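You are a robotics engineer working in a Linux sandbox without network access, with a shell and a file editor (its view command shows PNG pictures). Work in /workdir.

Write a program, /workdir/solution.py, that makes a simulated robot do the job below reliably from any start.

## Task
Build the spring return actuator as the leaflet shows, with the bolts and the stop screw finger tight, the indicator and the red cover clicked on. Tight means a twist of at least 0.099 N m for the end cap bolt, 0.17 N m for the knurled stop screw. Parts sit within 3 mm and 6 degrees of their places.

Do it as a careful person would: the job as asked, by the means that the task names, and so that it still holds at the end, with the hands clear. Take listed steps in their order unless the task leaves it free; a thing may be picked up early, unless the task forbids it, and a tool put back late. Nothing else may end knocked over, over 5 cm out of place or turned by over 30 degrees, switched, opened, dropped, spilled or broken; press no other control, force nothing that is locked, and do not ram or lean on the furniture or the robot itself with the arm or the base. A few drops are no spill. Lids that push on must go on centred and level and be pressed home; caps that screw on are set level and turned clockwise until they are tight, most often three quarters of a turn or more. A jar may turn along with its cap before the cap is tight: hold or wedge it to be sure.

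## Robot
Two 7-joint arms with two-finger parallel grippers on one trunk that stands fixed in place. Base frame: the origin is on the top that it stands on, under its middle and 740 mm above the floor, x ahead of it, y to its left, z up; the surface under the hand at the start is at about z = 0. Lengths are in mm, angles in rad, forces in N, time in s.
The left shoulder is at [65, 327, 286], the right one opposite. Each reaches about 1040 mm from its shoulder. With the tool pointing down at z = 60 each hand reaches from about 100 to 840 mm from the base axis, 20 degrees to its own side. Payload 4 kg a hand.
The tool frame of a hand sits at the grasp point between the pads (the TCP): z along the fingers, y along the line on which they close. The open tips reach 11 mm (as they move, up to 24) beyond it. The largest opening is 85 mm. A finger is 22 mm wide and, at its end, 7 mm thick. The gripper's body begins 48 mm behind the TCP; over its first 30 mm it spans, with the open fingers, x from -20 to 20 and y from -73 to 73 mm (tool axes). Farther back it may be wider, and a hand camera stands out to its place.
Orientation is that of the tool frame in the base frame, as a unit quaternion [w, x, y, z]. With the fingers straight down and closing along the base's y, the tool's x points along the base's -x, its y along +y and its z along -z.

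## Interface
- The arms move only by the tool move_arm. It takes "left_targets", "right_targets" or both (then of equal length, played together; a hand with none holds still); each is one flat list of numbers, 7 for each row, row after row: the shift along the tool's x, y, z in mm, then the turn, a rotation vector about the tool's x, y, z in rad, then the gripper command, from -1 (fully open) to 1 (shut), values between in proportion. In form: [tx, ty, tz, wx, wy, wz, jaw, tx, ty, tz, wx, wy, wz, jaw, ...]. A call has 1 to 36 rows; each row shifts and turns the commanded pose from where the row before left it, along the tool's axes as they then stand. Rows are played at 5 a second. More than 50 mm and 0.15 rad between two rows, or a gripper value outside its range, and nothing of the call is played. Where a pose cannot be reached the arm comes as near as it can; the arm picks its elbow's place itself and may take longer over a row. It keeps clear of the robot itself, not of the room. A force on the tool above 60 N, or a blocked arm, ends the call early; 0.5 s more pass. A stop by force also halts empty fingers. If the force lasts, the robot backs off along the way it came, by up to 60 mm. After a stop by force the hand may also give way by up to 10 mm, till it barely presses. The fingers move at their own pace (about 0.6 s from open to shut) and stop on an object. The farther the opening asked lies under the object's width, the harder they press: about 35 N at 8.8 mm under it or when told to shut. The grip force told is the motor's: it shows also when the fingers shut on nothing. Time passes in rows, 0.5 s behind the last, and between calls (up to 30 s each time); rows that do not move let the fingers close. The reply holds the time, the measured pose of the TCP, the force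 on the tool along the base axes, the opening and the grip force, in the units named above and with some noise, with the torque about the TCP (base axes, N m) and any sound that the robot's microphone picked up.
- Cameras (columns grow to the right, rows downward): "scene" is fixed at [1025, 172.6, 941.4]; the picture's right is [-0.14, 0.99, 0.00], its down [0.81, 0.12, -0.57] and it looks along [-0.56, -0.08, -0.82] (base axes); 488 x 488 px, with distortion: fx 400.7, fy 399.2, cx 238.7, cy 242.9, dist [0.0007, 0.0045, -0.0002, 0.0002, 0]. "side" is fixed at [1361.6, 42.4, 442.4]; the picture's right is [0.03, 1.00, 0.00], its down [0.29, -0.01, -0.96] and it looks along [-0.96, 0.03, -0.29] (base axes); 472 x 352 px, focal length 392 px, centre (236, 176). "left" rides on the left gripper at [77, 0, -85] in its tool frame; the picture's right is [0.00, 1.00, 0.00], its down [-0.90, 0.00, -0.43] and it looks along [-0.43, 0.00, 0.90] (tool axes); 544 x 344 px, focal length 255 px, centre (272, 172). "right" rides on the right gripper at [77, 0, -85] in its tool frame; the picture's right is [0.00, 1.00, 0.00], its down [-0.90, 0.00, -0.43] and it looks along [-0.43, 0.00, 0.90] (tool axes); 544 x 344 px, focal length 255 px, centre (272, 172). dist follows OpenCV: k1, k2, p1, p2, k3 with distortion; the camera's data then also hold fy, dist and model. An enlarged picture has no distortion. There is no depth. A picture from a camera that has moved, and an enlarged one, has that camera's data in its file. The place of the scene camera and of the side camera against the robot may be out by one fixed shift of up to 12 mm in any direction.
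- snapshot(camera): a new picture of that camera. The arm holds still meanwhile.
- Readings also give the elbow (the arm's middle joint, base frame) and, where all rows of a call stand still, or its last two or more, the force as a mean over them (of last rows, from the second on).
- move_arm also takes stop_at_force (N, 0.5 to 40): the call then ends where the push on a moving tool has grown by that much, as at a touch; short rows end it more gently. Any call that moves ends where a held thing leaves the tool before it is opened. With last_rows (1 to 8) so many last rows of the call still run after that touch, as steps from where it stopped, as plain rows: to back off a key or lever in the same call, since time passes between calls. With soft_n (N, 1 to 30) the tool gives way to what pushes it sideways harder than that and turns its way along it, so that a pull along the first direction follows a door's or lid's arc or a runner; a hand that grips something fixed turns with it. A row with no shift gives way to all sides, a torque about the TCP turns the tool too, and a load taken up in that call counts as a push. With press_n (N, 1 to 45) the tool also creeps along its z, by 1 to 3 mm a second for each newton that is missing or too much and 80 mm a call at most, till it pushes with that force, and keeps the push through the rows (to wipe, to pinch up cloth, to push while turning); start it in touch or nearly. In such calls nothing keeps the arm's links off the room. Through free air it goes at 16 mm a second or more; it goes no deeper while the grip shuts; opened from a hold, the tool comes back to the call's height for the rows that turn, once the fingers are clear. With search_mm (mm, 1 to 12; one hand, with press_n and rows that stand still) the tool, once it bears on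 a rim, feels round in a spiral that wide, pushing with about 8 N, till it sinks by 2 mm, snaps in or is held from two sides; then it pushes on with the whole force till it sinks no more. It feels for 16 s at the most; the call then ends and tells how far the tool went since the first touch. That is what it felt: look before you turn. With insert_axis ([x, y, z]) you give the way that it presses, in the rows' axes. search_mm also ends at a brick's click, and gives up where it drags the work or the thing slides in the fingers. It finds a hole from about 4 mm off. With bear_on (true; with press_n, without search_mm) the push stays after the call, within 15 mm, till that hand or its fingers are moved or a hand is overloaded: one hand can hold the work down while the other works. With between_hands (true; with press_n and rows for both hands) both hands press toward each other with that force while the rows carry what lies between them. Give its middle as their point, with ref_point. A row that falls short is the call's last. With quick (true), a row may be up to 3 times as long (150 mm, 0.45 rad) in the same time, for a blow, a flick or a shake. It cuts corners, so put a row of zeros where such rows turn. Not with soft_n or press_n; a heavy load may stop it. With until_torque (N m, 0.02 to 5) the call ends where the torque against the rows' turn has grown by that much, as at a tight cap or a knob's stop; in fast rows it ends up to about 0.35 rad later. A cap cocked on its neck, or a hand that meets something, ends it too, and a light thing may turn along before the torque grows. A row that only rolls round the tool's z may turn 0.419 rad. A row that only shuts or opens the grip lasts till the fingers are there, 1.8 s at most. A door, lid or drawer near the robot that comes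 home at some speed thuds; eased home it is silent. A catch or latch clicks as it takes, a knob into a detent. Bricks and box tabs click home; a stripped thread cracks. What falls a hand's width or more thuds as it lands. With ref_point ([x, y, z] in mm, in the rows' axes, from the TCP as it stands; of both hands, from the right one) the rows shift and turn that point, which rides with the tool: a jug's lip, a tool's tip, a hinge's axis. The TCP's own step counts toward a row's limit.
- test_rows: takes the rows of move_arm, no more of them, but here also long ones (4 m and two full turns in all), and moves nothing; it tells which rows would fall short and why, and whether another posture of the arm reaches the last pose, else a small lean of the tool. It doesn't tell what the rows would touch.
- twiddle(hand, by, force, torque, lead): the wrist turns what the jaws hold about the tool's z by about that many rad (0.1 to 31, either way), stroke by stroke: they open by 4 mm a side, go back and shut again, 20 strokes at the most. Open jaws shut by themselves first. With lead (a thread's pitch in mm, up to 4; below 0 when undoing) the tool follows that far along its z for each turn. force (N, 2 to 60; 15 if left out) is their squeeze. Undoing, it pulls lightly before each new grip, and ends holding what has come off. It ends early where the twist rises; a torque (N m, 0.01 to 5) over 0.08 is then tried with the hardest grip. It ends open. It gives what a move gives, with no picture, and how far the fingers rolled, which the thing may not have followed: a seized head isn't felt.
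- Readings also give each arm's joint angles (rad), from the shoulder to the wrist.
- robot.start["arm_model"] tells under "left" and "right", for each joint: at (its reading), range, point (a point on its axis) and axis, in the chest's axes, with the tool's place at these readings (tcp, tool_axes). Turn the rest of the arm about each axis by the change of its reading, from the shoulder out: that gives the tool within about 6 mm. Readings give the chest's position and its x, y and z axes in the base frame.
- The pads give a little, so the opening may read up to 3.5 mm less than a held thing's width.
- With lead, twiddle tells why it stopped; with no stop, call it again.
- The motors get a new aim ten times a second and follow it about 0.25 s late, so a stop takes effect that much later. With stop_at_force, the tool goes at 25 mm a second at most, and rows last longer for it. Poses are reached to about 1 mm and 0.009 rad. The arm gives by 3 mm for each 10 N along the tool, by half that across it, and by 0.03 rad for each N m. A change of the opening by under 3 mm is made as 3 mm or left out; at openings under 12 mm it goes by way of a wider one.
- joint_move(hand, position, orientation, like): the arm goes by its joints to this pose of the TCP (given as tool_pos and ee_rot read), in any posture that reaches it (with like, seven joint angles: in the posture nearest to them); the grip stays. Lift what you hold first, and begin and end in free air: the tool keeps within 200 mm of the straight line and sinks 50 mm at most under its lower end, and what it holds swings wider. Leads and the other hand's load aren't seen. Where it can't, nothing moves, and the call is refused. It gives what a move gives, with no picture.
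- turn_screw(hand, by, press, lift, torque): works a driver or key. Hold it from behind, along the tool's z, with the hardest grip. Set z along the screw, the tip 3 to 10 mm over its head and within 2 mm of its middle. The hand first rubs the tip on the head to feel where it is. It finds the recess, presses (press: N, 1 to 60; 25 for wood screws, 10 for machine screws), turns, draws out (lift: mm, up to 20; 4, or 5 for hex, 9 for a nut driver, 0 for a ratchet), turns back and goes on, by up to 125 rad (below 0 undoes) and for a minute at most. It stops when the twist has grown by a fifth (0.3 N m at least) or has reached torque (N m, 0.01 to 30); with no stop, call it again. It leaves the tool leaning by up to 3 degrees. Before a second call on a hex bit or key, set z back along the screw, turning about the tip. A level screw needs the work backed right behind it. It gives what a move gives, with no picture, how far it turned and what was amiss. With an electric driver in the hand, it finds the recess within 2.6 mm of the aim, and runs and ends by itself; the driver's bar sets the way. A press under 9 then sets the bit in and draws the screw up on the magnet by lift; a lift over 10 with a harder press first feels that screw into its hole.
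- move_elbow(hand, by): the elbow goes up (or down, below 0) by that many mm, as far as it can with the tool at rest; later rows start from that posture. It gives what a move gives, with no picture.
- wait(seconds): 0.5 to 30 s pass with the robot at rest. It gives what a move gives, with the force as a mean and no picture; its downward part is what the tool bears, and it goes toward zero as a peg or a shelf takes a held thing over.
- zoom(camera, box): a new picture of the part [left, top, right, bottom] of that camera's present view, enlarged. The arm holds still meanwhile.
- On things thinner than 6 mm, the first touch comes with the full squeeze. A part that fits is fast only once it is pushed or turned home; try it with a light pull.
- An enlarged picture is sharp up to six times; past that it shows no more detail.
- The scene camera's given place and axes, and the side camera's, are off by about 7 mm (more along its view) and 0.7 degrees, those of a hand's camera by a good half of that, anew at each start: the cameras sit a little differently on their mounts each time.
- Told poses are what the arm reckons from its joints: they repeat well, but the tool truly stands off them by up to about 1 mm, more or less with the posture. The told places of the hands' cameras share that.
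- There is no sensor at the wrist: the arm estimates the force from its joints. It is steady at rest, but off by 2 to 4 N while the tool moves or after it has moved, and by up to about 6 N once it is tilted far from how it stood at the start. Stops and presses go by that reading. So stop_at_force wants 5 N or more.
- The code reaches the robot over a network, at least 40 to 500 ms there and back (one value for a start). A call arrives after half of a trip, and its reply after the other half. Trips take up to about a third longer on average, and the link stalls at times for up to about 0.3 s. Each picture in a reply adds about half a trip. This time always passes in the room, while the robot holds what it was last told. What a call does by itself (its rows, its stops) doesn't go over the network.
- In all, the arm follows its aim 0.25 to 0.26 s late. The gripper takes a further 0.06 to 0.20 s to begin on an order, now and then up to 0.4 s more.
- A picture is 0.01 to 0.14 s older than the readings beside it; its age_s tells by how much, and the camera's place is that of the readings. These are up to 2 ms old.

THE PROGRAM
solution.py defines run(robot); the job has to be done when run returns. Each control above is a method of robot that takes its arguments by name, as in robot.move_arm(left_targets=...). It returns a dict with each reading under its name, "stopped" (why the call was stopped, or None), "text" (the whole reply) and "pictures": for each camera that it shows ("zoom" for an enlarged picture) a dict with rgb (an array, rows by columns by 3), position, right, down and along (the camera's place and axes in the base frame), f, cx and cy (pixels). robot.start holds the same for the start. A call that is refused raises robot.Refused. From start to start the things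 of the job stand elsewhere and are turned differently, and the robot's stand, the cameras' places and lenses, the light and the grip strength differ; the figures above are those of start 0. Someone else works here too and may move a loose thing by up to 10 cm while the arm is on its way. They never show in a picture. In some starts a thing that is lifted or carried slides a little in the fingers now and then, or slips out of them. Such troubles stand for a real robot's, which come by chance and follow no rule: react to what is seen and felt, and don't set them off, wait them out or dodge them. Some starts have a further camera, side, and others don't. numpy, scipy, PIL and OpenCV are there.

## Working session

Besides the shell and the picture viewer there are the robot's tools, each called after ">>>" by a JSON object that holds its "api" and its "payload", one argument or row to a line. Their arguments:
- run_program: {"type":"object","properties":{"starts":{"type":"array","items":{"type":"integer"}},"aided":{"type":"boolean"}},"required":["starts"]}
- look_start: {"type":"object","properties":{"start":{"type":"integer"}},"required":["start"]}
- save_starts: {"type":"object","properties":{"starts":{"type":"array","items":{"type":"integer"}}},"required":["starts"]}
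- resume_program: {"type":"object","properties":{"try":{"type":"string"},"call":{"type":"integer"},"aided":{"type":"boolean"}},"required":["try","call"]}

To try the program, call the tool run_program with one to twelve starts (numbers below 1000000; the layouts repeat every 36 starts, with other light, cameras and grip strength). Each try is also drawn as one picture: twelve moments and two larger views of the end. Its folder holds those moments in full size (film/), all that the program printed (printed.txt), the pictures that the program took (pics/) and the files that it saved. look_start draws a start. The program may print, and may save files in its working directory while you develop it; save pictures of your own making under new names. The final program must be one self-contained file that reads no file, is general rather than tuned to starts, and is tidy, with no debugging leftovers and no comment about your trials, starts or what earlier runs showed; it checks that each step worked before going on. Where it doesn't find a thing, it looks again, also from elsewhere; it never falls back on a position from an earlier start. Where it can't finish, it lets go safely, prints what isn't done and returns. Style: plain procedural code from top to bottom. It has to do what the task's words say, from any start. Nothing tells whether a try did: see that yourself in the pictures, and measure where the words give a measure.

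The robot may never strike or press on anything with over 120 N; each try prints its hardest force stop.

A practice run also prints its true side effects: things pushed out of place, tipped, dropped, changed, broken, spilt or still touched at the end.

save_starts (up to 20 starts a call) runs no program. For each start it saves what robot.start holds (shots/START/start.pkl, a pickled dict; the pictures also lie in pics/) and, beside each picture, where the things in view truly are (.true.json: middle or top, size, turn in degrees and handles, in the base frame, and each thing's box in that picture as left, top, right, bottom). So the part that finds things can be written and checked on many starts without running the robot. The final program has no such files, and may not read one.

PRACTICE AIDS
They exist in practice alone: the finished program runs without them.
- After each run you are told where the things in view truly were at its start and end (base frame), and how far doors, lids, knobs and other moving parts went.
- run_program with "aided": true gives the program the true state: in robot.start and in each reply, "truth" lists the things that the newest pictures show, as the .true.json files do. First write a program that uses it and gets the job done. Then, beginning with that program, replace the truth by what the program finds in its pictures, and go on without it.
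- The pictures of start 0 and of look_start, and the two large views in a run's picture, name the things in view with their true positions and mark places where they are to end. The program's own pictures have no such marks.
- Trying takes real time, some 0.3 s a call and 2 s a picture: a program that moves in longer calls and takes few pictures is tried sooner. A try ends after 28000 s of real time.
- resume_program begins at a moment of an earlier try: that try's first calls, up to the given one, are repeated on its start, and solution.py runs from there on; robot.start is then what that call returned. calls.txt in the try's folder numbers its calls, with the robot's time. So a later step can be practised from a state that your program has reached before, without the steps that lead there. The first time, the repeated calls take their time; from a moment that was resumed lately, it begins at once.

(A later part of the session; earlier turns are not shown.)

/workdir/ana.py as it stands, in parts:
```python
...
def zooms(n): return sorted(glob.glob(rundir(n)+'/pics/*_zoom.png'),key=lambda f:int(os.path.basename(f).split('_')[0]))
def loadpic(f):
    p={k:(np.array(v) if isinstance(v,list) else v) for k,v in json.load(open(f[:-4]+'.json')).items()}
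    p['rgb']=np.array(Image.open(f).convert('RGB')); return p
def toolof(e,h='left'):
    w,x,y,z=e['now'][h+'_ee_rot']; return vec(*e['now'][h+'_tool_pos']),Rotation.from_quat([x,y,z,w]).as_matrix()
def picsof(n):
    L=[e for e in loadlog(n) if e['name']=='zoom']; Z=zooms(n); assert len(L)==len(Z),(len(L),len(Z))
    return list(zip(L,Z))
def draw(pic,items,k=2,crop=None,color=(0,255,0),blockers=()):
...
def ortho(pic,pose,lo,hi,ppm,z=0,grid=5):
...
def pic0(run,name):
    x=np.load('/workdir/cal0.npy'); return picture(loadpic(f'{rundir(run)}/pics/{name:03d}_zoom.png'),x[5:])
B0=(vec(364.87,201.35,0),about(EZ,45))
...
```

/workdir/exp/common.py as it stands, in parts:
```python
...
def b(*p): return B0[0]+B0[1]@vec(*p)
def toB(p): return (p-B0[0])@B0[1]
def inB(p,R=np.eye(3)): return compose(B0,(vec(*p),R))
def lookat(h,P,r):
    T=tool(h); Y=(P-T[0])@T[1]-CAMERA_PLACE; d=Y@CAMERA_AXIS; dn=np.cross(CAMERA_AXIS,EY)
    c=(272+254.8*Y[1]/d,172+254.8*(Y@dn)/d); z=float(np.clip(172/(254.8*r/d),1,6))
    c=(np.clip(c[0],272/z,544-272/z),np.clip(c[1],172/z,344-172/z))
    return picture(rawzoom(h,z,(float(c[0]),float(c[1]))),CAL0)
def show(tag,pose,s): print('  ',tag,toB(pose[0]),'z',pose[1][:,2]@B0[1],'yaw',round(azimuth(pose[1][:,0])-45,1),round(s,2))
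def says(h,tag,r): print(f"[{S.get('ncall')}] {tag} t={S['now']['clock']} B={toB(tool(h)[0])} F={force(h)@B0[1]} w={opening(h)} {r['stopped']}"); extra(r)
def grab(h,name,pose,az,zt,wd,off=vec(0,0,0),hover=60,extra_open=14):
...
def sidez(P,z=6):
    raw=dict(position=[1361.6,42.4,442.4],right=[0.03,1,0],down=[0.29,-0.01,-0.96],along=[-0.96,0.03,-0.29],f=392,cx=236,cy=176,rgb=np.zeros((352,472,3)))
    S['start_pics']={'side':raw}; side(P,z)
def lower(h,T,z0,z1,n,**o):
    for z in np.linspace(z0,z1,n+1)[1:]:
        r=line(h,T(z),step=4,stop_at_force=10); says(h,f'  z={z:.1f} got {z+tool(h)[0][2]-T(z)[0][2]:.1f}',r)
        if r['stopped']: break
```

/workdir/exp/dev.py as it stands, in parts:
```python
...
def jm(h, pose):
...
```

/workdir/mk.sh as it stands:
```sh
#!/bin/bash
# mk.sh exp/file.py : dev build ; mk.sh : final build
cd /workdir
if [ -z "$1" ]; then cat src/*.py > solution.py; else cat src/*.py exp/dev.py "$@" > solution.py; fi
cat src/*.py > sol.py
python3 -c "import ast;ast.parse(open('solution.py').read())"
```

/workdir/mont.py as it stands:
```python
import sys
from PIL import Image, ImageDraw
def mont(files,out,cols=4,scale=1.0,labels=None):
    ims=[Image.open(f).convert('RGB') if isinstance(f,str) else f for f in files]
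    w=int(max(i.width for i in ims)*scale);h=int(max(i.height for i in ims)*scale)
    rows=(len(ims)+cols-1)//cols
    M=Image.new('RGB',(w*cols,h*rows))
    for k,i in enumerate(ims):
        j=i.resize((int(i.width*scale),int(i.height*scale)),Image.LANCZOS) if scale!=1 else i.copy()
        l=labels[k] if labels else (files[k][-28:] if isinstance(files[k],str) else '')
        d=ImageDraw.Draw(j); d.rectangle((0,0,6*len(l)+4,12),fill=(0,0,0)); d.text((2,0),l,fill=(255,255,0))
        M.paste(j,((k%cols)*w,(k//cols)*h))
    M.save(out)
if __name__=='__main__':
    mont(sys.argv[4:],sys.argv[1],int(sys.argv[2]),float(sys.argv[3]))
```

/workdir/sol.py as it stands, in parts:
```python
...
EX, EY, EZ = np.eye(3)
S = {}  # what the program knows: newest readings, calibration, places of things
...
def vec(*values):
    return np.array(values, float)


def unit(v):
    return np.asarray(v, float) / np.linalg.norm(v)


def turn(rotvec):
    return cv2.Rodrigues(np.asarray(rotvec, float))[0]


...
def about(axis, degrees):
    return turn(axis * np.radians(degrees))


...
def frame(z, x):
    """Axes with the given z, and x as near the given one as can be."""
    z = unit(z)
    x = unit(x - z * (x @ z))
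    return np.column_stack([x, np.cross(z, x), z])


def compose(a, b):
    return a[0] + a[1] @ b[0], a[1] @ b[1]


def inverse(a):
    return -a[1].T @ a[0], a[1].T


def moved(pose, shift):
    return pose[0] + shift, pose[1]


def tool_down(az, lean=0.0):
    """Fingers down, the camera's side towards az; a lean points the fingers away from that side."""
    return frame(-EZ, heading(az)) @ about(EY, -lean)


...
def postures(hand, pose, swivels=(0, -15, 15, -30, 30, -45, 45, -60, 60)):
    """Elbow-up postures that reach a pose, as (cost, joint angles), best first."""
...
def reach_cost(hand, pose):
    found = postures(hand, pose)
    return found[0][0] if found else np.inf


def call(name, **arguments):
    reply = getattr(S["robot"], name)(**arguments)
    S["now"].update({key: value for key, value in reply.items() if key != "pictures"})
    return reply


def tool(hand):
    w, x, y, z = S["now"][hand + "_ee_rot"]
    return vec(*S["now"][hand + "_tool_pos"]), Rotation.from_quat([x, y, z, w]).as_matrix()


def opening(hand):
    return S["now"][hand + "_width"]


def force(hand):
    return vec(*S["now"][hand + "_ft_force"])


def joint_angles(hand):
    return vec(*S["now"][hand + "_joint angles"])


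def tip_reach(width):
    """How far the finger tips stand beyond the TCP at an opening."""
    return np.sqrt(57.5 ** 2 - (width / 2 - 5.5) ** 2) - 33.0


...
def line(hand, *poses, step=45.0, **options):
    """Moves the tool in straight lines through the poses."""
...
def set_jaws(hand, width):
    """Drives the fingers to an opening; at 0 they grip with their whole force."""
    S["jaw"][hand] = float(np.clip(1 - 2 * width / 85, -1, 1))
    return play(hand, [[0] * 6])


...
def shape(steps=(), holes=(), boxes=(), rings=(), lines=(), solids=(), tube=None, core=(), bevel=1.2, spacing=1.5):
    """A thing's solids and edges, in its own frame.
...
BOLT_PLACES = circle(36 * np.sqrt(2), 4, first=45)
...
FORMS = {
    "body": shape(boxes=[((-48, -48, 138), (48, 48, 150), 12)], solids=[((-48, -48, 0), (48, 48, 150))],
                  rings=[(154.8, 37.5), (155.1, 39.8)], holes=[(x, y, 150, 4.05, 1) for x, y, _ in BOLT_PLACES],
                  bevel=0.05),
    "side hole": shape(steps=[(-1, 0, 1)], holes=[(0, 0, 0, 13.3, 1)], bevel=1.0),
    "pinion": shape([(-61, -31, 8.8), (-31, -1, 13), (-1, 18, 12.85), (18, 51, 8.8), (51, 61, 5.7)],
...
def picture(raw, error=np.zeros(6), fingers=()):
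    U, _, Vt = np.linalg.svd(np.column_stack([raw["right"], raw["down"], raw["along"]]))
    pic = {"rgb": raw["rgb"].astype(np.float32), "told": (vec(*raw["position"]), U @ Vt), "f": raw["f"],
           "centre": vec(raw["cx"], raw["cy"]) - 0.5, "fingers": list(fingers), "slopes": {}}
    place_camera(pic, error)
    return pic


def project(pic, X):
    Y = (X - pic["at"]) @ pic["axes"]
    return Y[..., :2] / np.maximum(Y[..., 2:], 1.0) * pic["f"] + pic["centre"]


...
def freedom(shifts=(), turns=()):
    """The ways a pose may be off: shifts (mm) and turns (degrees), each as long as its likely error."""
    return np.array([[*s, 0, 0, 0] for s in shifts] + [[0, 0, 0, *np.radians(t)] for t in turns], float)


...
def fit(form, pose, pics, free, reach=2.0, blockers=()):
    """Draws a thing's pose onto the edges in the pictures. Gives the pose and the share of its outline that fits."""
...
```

View /workdir/v/a.png

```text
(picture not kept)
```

```bash
cd /workdir
tail -1 runs/010_start0/calls.txt; python3 -c "
from ana import *
P=picsof(10); ims=[]
for e,f in P:
    p=loadpic(f)
    if p['rgb'].shape[1]==472 and abs(toolof(e)[0][0]-600)<5:
        p=picture(p); T=toolof(e); print(f,e['now']['left_width'],T[1][:,0])
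        R=T[1]; ax=0 if abs(R[1,0])>0.7 else 1
        F=np.column_stack([R[:,ax],-R[:,2],np.cross(R[:,ax],-R[:,2])])
        ims.append(ortho(p,(T[0],F),(-130,-40),(130,260),2.1,0,10))
mont(ims,'v/a.png',3,1)"
```

```text
316 772.8 s move_armTraceback (most recent call last):
  File "<string>", line 3, in <module>
    P=picsof(10); ims=[]
  File "/workdir/ana.py", line 15, in picsof
    L=[e for e in loadlog(n) if e['name']=='zoom']; Z=zooms(n); assert len(L)==len(Z),(len(L),len(Z))
                                                                       ^^^^^^^^^^^^^^
AssertionError: (31, 32)
```

View /workdir/v/a.png

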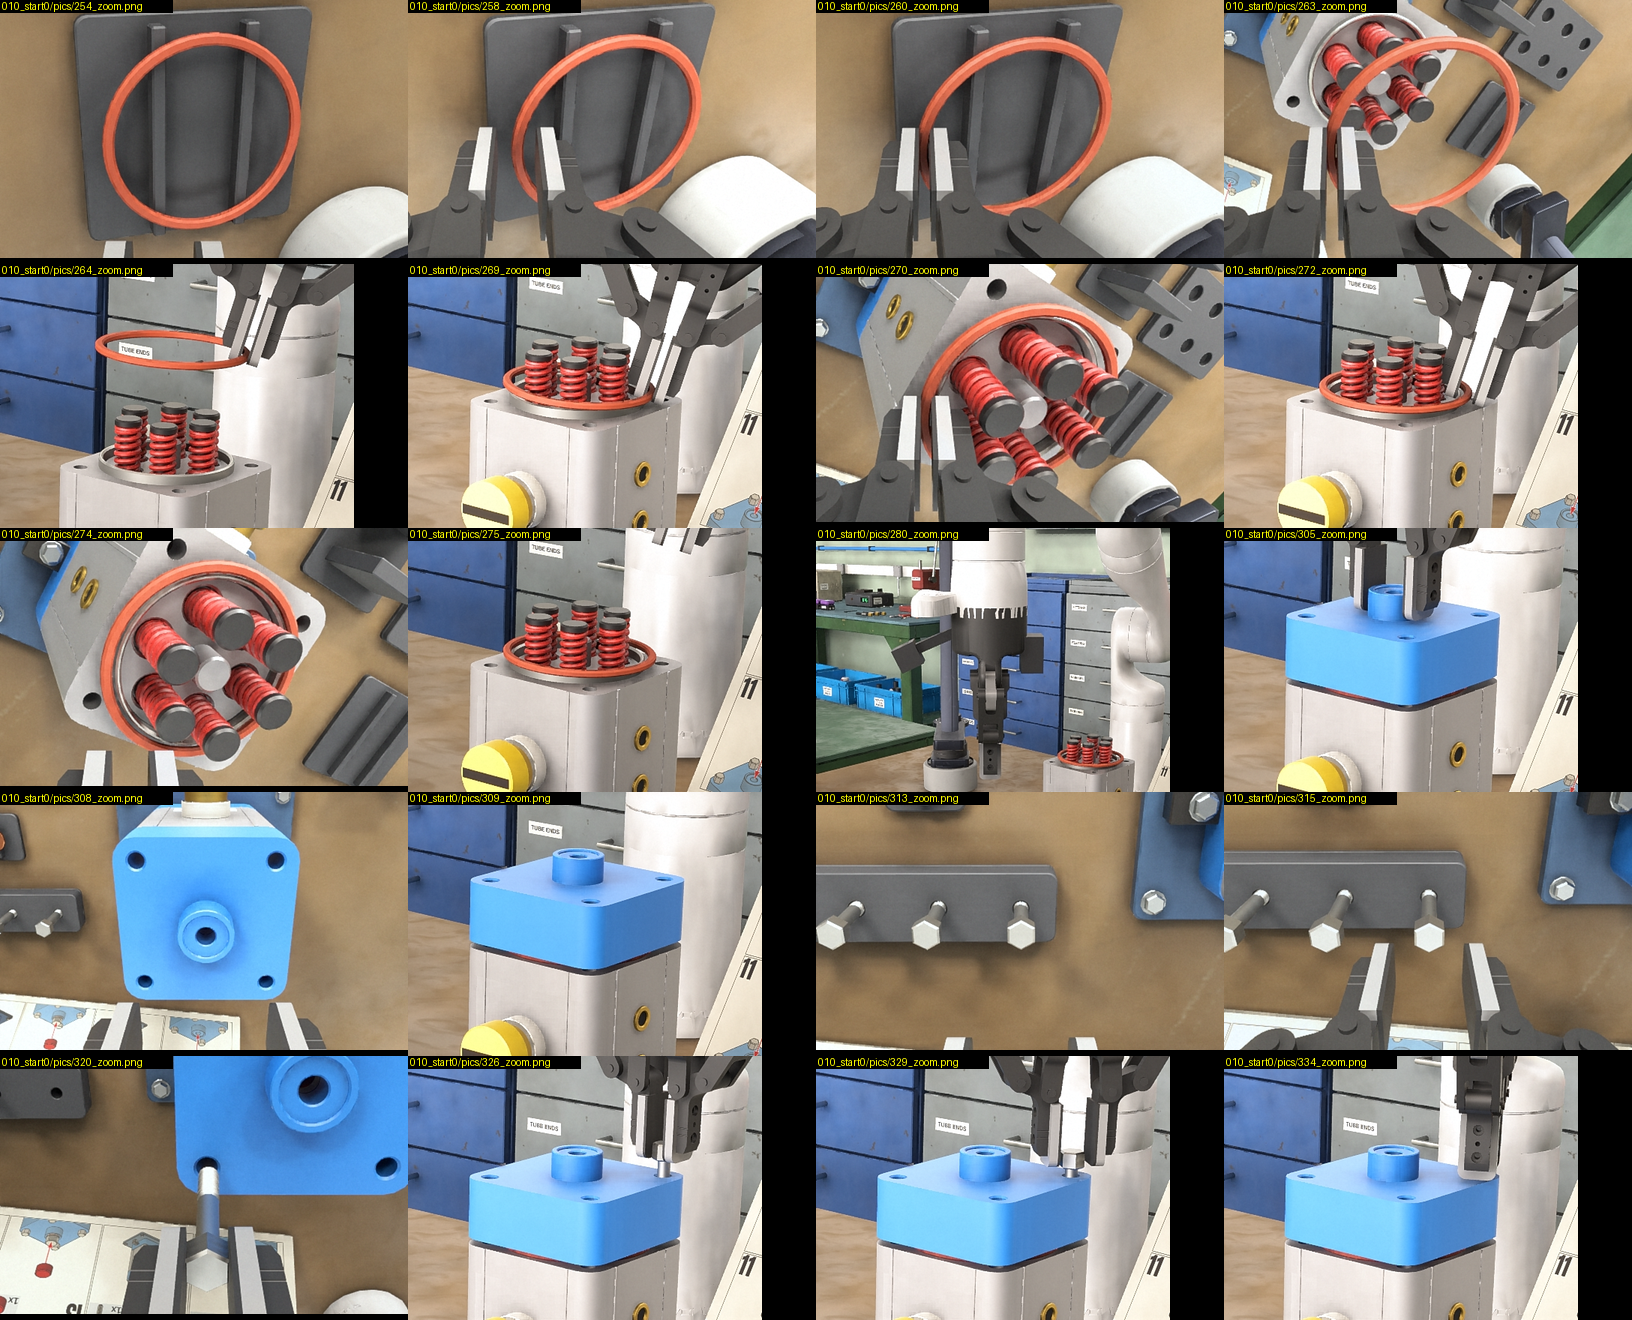

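```bash
cd /workdir; sed -i 's/Z=zooms(n); assert len(L)==len(Z),(len(L),len(Z))/Z=zooms(n); Z=Z[len(Z)-len(L):]/' ana.py; python3 -c "
from ana import *
P=picsof(10); ims=[]
for e,f in P:
    p=loadpic(f)
    if p['rgb'].shape[1]==472 and abs(toolof(e)[0][0]-600)<5:
        p=picture(p); T=toolof(e); print(f,e['now']['left_width'],T[1][:,0])
        R=T[1]; ax=0 if abs(R[1,0])>0.7 else 1
        F=np.column_stack([R[:,ax],-R[:,2],np.cross(R[:,ax],-R[:,2])])
        ims.append(ortho(p,(T[0],F),(-130,-40),(130,260),2.1,0,10))
mont(ims,'v/a.png',3,1)"
```

```text
/workdir/runs/010_start0/pics/280_zoom.png 30.0 [ 0. -1. -0.]
/workdir/runs/010_start0/pics/282_zoom.png 30.0 [ 1. -0. -0.]
/workdir/runs/010_start0/pics/284_zoom.png 85.2 [ 1. -0. -0.]
```

View /workdir/v/a.png

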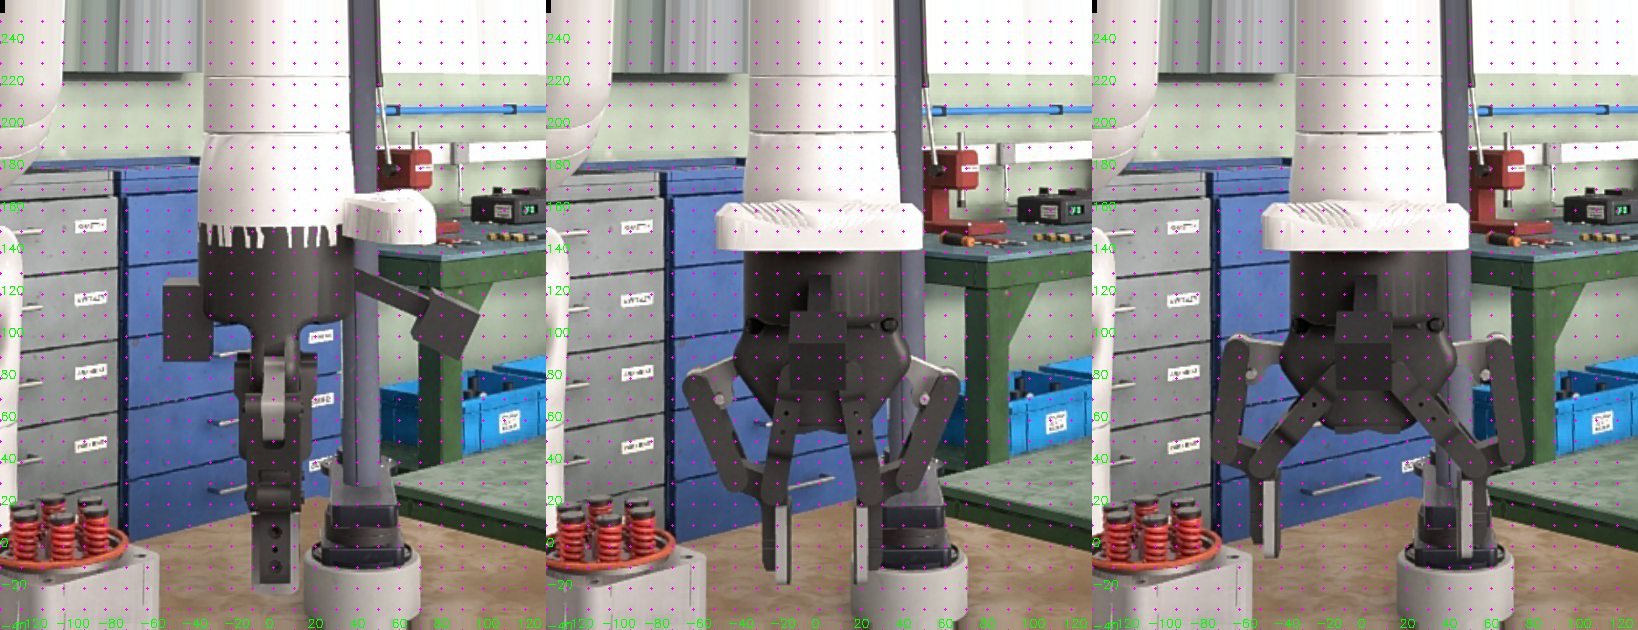

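```bash
cd /workdir
cat > exp/e6.py <<'E'
def up(h,z): line(h,moved(S['aim'][h],EZ*(z-S['aim'][h][0][2])))
def mv(h,rows,**o):
    r=call('move_arm',**{h+'_targets':[float(x) for row in rows for x in row]},**o)
    for row in rows: S['aim'][h]=compose(S['aim'][h],(vec(*row[:3]),turn(row[3:6])))
    if r['stopped']: S['aim'][h]=tool(h)
    S['jaw'][h]=rows[-1][6]
    return r
def steps(h):
    q=inB((0.1,-0.3,154))
    for k in (2,3):
        held=grab(h,'bolt',inB((148+46*k,55,54)),315,2,13,hover=60)
        up(h,290); P=compose(q,(BOLT_PLACES[2*k-3],EX))[0]; R=tool_down(338+120); T=lambda z:(vec(P[0],P[1],z-1)-R@held[0],R)
        jm(h,T(262)); line(h,T(245)); r=line(h,T(192),stop_at_force=8); says(h,'in',r)
        d=2*np.pi/15; op=1-2*21/85
        for i in range(11):
            r=mv(h,[[0]*6+[1]]+[[0,0,1.25/15,0,0,d,1]]*10,until_torque=0.1 if k==2 else 0.06); print(i,S['now']['clock'],toB(tool(h)[0]),force(h),S['now']['left_moment'],joint_angles(h),opening(h),r['stopped'])
            if r['stopped']: break
            r=mv(h,[[0]*6+[op]]+[[0,0,0,0,0,-d,op]]*10); print('     back',joint_angles(h),opening(h),r['stopped'])
        sidez(b(0,0,190))
        r=call('twiddle',hand=h,by=12,force=15,torque=0.2,lead=1.25); says(h,'twiddle',r); print(joint_angles(h))
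        S['aim'][h]=tool(h); S['jaw'][h]=1-2*opening(h)/85; sidez(b(0,0,190)); up(h,290)
    held=grab(h,'washer',inB((200,-16.8,15.4)),315,-1.0,21.6,hover=60)
    lookat(h,tool(h)[0]-EZ*20,25); up(h,290); R=tool_down(315); T=lambda z:(b(0.1,-0.3,z)-R@held[0],R)
    line(h,T(240),T(220)); lookat(h,b(0,0,212),30); lower(h,T,220,205,3); sidez(b(0,0,205)); set_jaws(h,30); up(h,270); p=lookat(h,b(0,0,205),25); sidez(b(0,0,205))
    w,s=fit(FORMS['washer'],inB((0,0,206)),[p],freedom([1*EX,1*EY,1*EZ],[3*EX,3*EY]),2.0); show('washer',w,s)
    pose=inB((361.3,-59.1,10),frame(vec(-.73,-.66,.16),EZ)); form=FORMS['stop screw']
    def G(pose):
        a=pose[1][:,2]; dn=unit(-EZ+a*a[2]); z=unit(-a+dn); R=frame(z,EZ); return pose[0]+a*7-z*(tip_reach(22)-4),R
    up(h,300); print(postures(h,G(pose))[:1]); jm(h,moved(G(pose),EZ*130)); set_jaws(h,36); pics=[lookat(h,pose[0],40)]; line(h,moved(G(pose),EZ*35)); pics.append(lookat(h,pose[0],35))
    pose,s=fit(form,pose,pics,freedom([3*EX,3*EY,1*EZ],[2*EX,2*EY,5*EZ]),3.0); show('screw',pose,s)
    says(h,'down',line(h,G(pose),stop_at_force=10)); lookat(h,pose[0],35); says(h,'grip',set_jaws(h,0)); held=compose(inverse(tool(h)),pose); held[0][1]=0
    up(h,290); X=compose(tool(h),held); p=lookat(h,X[0],35)
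    best=min(range(0,360,15),key=lambda a:reach_cost(h,compose(inB((0,0,240),about(EZ,a)),inverse(held))))
    T=lambda z:compose(inB((0.1,-0.3,z),about(EZ,best)),inverse(held))
    jm(h,T(290)); line(h,T(240)); lookat(h,b(0,0,225),40); sidez(b(0,0,215)); lower(h,T,240,210,6); sidez(b(0,0,215)); lookat(h,b(0,0,220),40)
    set_jaws(h,32); sidez(b(0,0,215)); line(h,moved(S['aim'][h],-S['aim'][h][1][:,2]*50)); sidez(b(0,0,215)); lookat(h,b(0,0,220),40)
E
./mk.sh exp/common.py exp/e6.py
```

```text
(no output)
```

>>> {"api": "resume_program", "payload": {
  "try": "010_start0",
  "call": 316
}}

```text
start 0: the program ran to its end; ended at 985 s after 77 calls; force stops 0; side effects: none; picture: runs/011_start0/film.png
truly, at the start (base frame, mm): actuator pinion middle [573.0, 219.0, 19.0], turned 45.0 degrees; pinion bush middle [610.0, 264.0, 23.0], turned 45.0 degrees; thrust collar middle [651.0, 297.0, 21.0], turned 45.0 degrees; actuator piston middle [334.0, 34.0, 51.0], turned 74.0 degrees; return spring middle [358.0, -152.0, 19.0], turned 172.0 degrees; return spring middle [182.0, 138.0, 19.0], turned 29.0 degrees; return spring middle [211.0, 93.0, 19.0], turned 28.0 degrees; return spring middle [381.0, -96.0, 19.0], turned 130.0 degrees; return spring middle [442.0, 43.0, 19.0], turned 138.0 degrees; return spring middle [274.0, -160.0, 19.0], turned -136.0 degrees; end cap seal middle [138.0, 4.0, 17.0], turned 45.0 degrees; actuator end cap middle [497.0, 115.0, 26.0], turned -38.0 degrees; sealing washer middle [518.0, 331.0, 16.0], turned 45.0 degrees; indicator cap middle [689.0, 335.0, 25.0], turned 45.0 degrees; end cap bolt middle [430.0, 345.0, 34.0], turned 45.0 degrees; end cap bolt middle [462.0, 378.0, 34.0], turned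 45.0 degrees
truly, at the end (base frame, mm): actuator pinion middle [375.0, 191.0, 100.0], turned 45.0 degrees; pinion bush middle [397.0, 168.0, 100.0], turned 45.0 degrees; thrust collar middle [408.0, 157.0, 99.0], turned 45.0 degrees; actuator piston middle [364.0, 202.0, 125.0], turned 45.0 degrees; return spring middle [382.0, 219.0, 163.0], turned 148.0 degrees; return spring middle [358.0, 226.0, 163.0], turned 64.0 degrees; return spring middle [340.0, 209.0, 163.0], turned -58.0 degrees; return spring middle [346.0, 184.0, 163.0], turned 105.0 degrees; return spring middle [371.0, 177.0, 163.0], turned 173.0 degrees; return spring middle [388.0, 196.0, 163.0], turned 138.0 degrees; end cap seal middle [365.0, 202.0, 152.0], turned 75.0 degrees; actuator end cap middle [364.0, 201.0, 180.0], turned -45.0 degrees; sealing washer middle [365.0, 201.0, 206.0], turned 44.0 degrees; indicator cap middle [416.0, 149.0, 100.0], turned 45.0 degrees; end cap bolt middle [364.0, 252.0, 170.0], turned -76.0 degrees; end cap bolt middle [364.0, 151.0, 170.0], turned 60.0 degrees
] w=19.9 None
    >> fingers rolled: 12.008 | strokes: 5
[ 0.17  0.07 -0.31  2.1   0.03  0.97  0.36]
   bolt [286.08  54.55  53.97] z [0. 0. 1.] yaw 0.2 0.5
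[24] down t=864.9 B=[286.08  55.24  80.1 ] F=[-0.71 -0.42  0.8 ] w=26.9 None
[25] grip t=866.2 B=[286.08  55.24  81.  ] F=[-0.99 -0.28 -1.  ] w=12.7 None
[29] in t=881.6 B=[ 35.55 -35.91 224.6 ] F=[-1.27 -1.84  0.4 ] w=12.7 stopped in row 2 (left hand): the force on the tool changed by as much as was asked; the commanded pose now lies on the row's line, as far along as the tool got
    >> stopped in row 2 (left hand): the force on the tool changed by as much as was asked; the commanded pose now lies on the row's line, as far along as the tool got
0 882.8 [ 35.55 -35.91 224.6 ] [ 1.3  1.  -0.4] [-0.12, 0.34, 0.23] [ 0.37  0.26  0.03  1.84 -0.01  1.04 -2.02] 12.7 stopped in row 2 (left hand): the torque grew by the amount asked; the commanded pose is now the measured one
[32] twiddle t=930.5 B=[ 35.69 -35.2  222.1 ] F=[-0.21  0.07  0.6 ] w=19.9 None
    >> fingers rolled: 12.008 | strokes: 5
[ 0.07  0.29 -0.36  1.83  0.12  1.05  0.43]
   washer [200.18 -17.05  15.63] z [0. 0. 1.] yaw -0.0 0.8
[40] down t=938.3 B=[200.66 -16.89  38.7 ] F=[ 0.49  1.06 -0.1 ] w=36.0 None
[41] grip t=939.6 B=[200.73 -16.96  38.7 ] F=[0.49 0.92 0.  ] w=20.4 None
[46]   z=215.0 got 214.7 t=945.0 B=[  0.06   0.3  237.8 ] F=[-0.42 -0.14 -1.6 ] w=20.4 None
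[47]   z=210.0 got 210.1 t=946.1 B=[  0.48   0.01 233.2 ] F=[-0.57 -1.41  0.2 ] w=20.4 None
[48]   z=205.0 got 207.1 t=947.2 B=[  0.41   0.08 230.2 ] F=[-1.06 -1.34  5.2 ] w=20.4 None
   washer [  0.15  -0.43 206.01] z [-0.01 -0.02  1.  ] yaw -0.0 0.68
[(np.float64(0.1559699511017607), array([ 0.19,  1.07, -0.  ,  1.23,  0.72,  1.07, -2.14]))]
   screw [362.14 -58.79  10.02] z [-0.76 -0.64  0.13] yaw 40.6 0.28
[60] down t=963.9 B=[347.53 -71.12  27.3 ] F=[-0.92 -0.92  1.7 ] w=36.5 None
[62] grip t=965.5 B=[347.6  -71.05  27.2 ] F=[-0.92 -1.06  1.5 ] w=21.1 None
[69]   z=235.0 got 235.8 t=979.5 B=[-10.27 -10.17 256.9 ] F=[-0.57 -0.99  3.2 ] w=21.1 None
[70]   z=230.0 got 235.9 t=980.8 B=[-10.62 -10.38 257.  ] F=[-0.57 -0.85  1.1 ] w=21.1 stopped in row 2 (left hand): the force on the tool changed by as much as was asked; the commanded pose now lies on the row's line, as far along as the tool got
    >> stopped in row 2 (left hand): the force on the tool changed by as much as was asked; the commanded pose now lies on the row's line, as far along as the tool got
169.7948558330536
```

```bash
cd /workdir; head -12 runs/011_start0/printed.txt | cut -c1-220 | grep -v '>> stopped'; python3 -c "
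from ana import *
Z=zooms(11); print(len(Z)); mont(Z[-16:],'v/a.png',4,0.75)"
```

```text
   bolt [240.19  54.47  53.89] z [0. 0. 1.] yaw 0.1 0.55
[6] down t=781.5 B=[240.97  54.67  80.5 ] F=[-0.49  0.64 -0.9 ] w=26.9 None
[7] grip t=782.8 B=[240.97  54.67  80.7 ] F=[-0.49  0.64 -0.8 ] w=13.2 None
[11] in t=798.4 B=[-36.43  36.08 224.1 ] F=[-1.41  0.28 -0.1 ] w=12.7 stopped in row 2 (left hand): the force on the tool changed by as much as was asked; the commanded pose now lies on the row's line, as far along as th
0 802.7 [-36.93  36.43 223.2 ] [-4.2  0.9  0.1] [-0.09, 0.2, 0.16] [-0.58  0.86 -1.88  2.08  0.82  1.45  0.91] 12.7 None
     back [ 0.23  0.07 -0.25  2.1   0.02  0.98 -2.2 ] 20.9 None
1 808.8 [-36.57  36.08 222.8 ] [-0.2 -0.2 -1.3] [0.01, -0.03, 0.08] [ 0.23  0.07 -0.25  2.1   0.02  0.98 -2.2 ] 12.7 stopped in row 1 (left hand): the torque grew by the amount asked; the commanded pose is now the measur
[16] twiddle t=856.5 B=[-36.71  35.79 220.  ] F=[-0.28  1.98 -0.8 ] w=19.9 None
    >> fingers rolled: 12.008 | strokes: 5
[ 0.17  0.07 -0.31  2.1   0.03  0.97  0.36]
   bolt [286.08  54.55  53.97] z [0. 0. 1.] yaw 0.2 0.5
26
```

View /workdir/v/a.png

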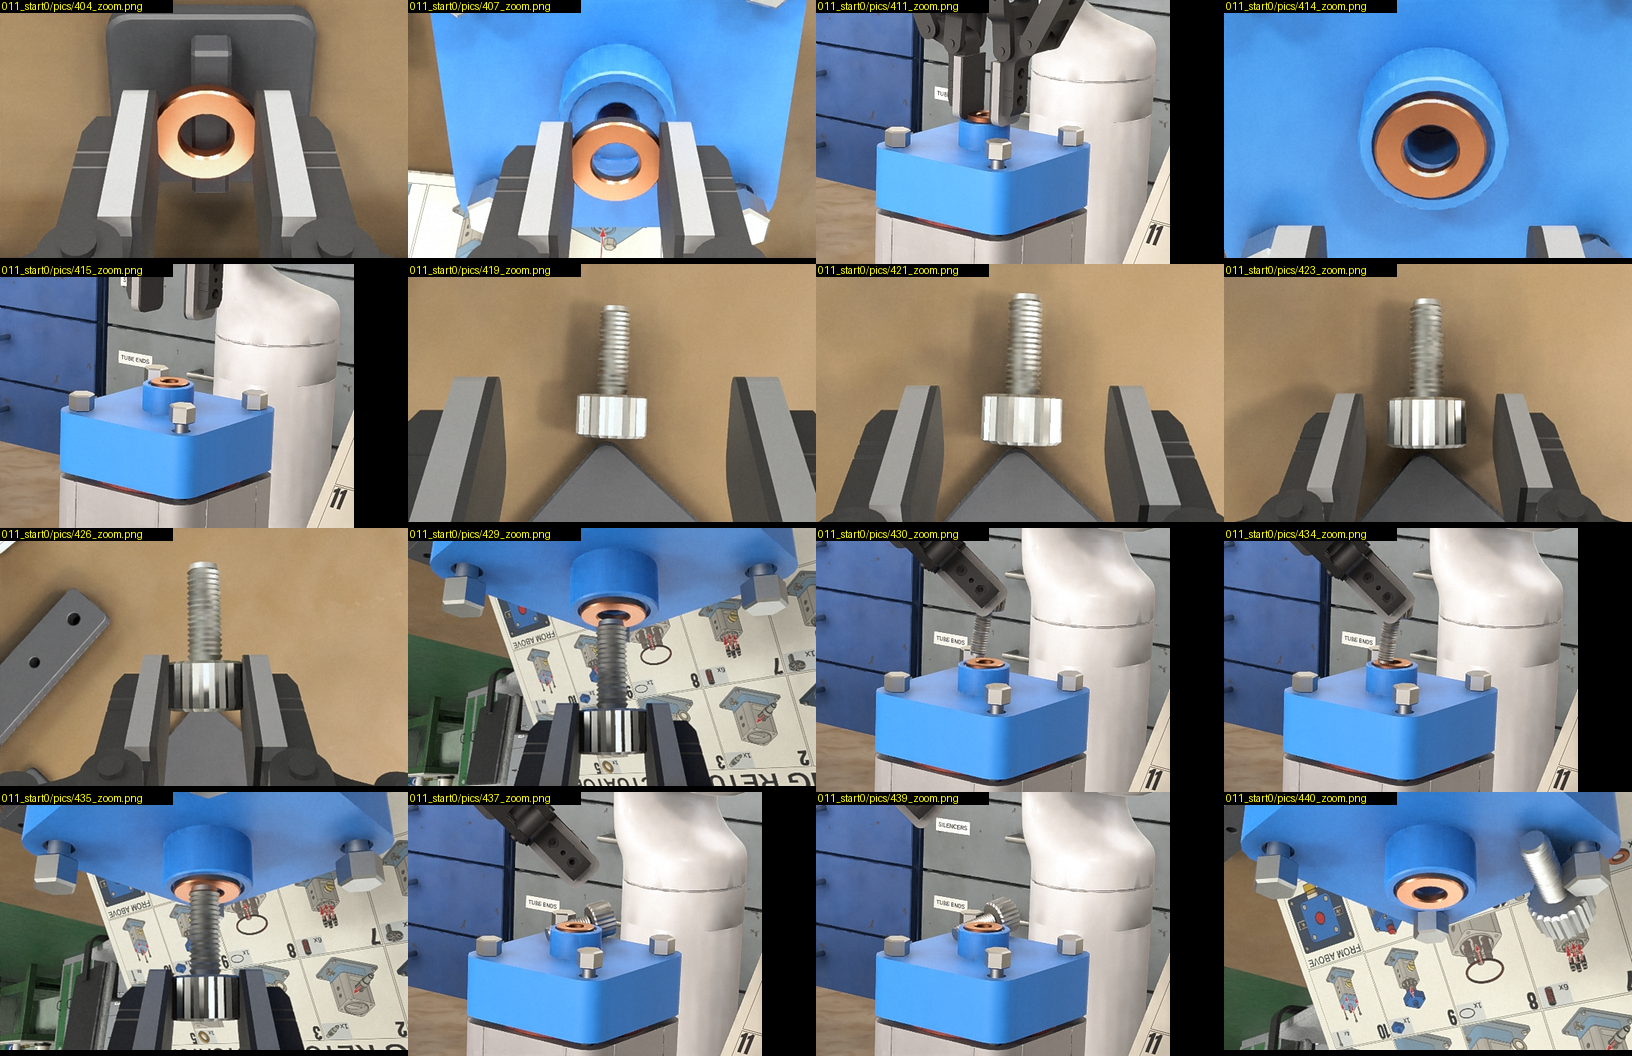

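```bash
cd /workdir
cat > t3.py <<'E'
from ana import *
x=np.load('cal0.npy'); B0=(vec(364.87,201.35,-1),about(EZ,45))
def inB(p,R=np.eye(3)): return compose(B0,(vec(*p),R))
P=[picture(loadpic(f'runs/011_start0/pics/{n}_zoom.png'),x[5:]) for n in (419,421,423)]+[pic0(7,7),pic0(7,10),pic0(5,33),pic0(5,35)]
pose=inB((361.8,-59,10.6),frame(vec(-.75,-.64,.2),EZ))
res=[]
for hl in (11,12,13):
 for sl in (27,28,29):
  for hr,sr in ((10.8,4.7),(11,5),(10.6,4.5)):
    form=shape([(-sl,0,sr),(0,hl,hr)],bevel=0.3)
    q,s=fit(form,pose,P,freedom([3*EX,3*EY,3*EZ],[6*EX,6*EY,6*EZ]),2.0); d=compose(inverse(B0),q); res.append((round(s,3),hl,sl,hr,sr,d[0],d[1][:,2],form,q))
res.sort(key=lambda r:-r[0])
for r in res[:6]: print(r[:7])
form,q=res[0][7:]; ims=[]
for p in P:
    uv=project(p,form['skin']@q[1].T+q[0]); c=(uv.min(0)+uv.max(0))/2; r=np.ptp(uv,axis=0).max()/2+10
    ims.append(draw(p,[(form,q)],3,color=(255,0,0)).crop(tuple(int(3*v) for v in (*(c-r),*(c+r)))).resize((410,410),Image.LANCZOS))
mont(ims,'v/a.png',4,1)
E
python3 t3.py; grep -n "" runs/011_start0/calls.txt | sed -n '364,376p'
```

```text
(np.float64(0.416), 12, 27, 10.8, 4.7, array([362.1 , -58.49,  11.02]), array([-0.76, -0.65,  0.03]))
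(np.float64(0.415), 12, 29, 10.8, 4.7, array([362.08, -58.54,  11.01]), array([-0.76, -0.65,  0.03]))
(np.float64(0.413), 12, 27, 10.6, 4.5, array([362.24, -58.64,  11.15]), array([-0.76, -0.65,  0.03]))
(np.float64(0.4), 12, 29, 10.6, 4.5, array([362.23, -58.73,  11.36]), array([-0.76, -0.65,  0.03]))
(np.float64(0.392), 12, 27, 11, 5, array([362.13, -58.46,  10.62]), array([-0.77, -0.64,  0.02]))
(np.float64(0.371), 12, 28, 10.6, 4.5, array([362.12, -58.8 ,  10.66]), array([-0.76, -0.64,  0.07]))
364:364 947.2 s move_arm
365:365 947.3 s zoom
366:366 948.9 s move_arm
367:367 949.8 s move_arm
368:368 950.0 s zoom
369:369 950.2 s zoom
370:370 951.2 s move_arm
371:371 958.9 s joint_move
372:372 959.9 s move_arm
373:373 960.1 s zoom
374:374 961.5 s move_arm
375:375 961.6 s zoom
376:376 963.9 s move_arm
```

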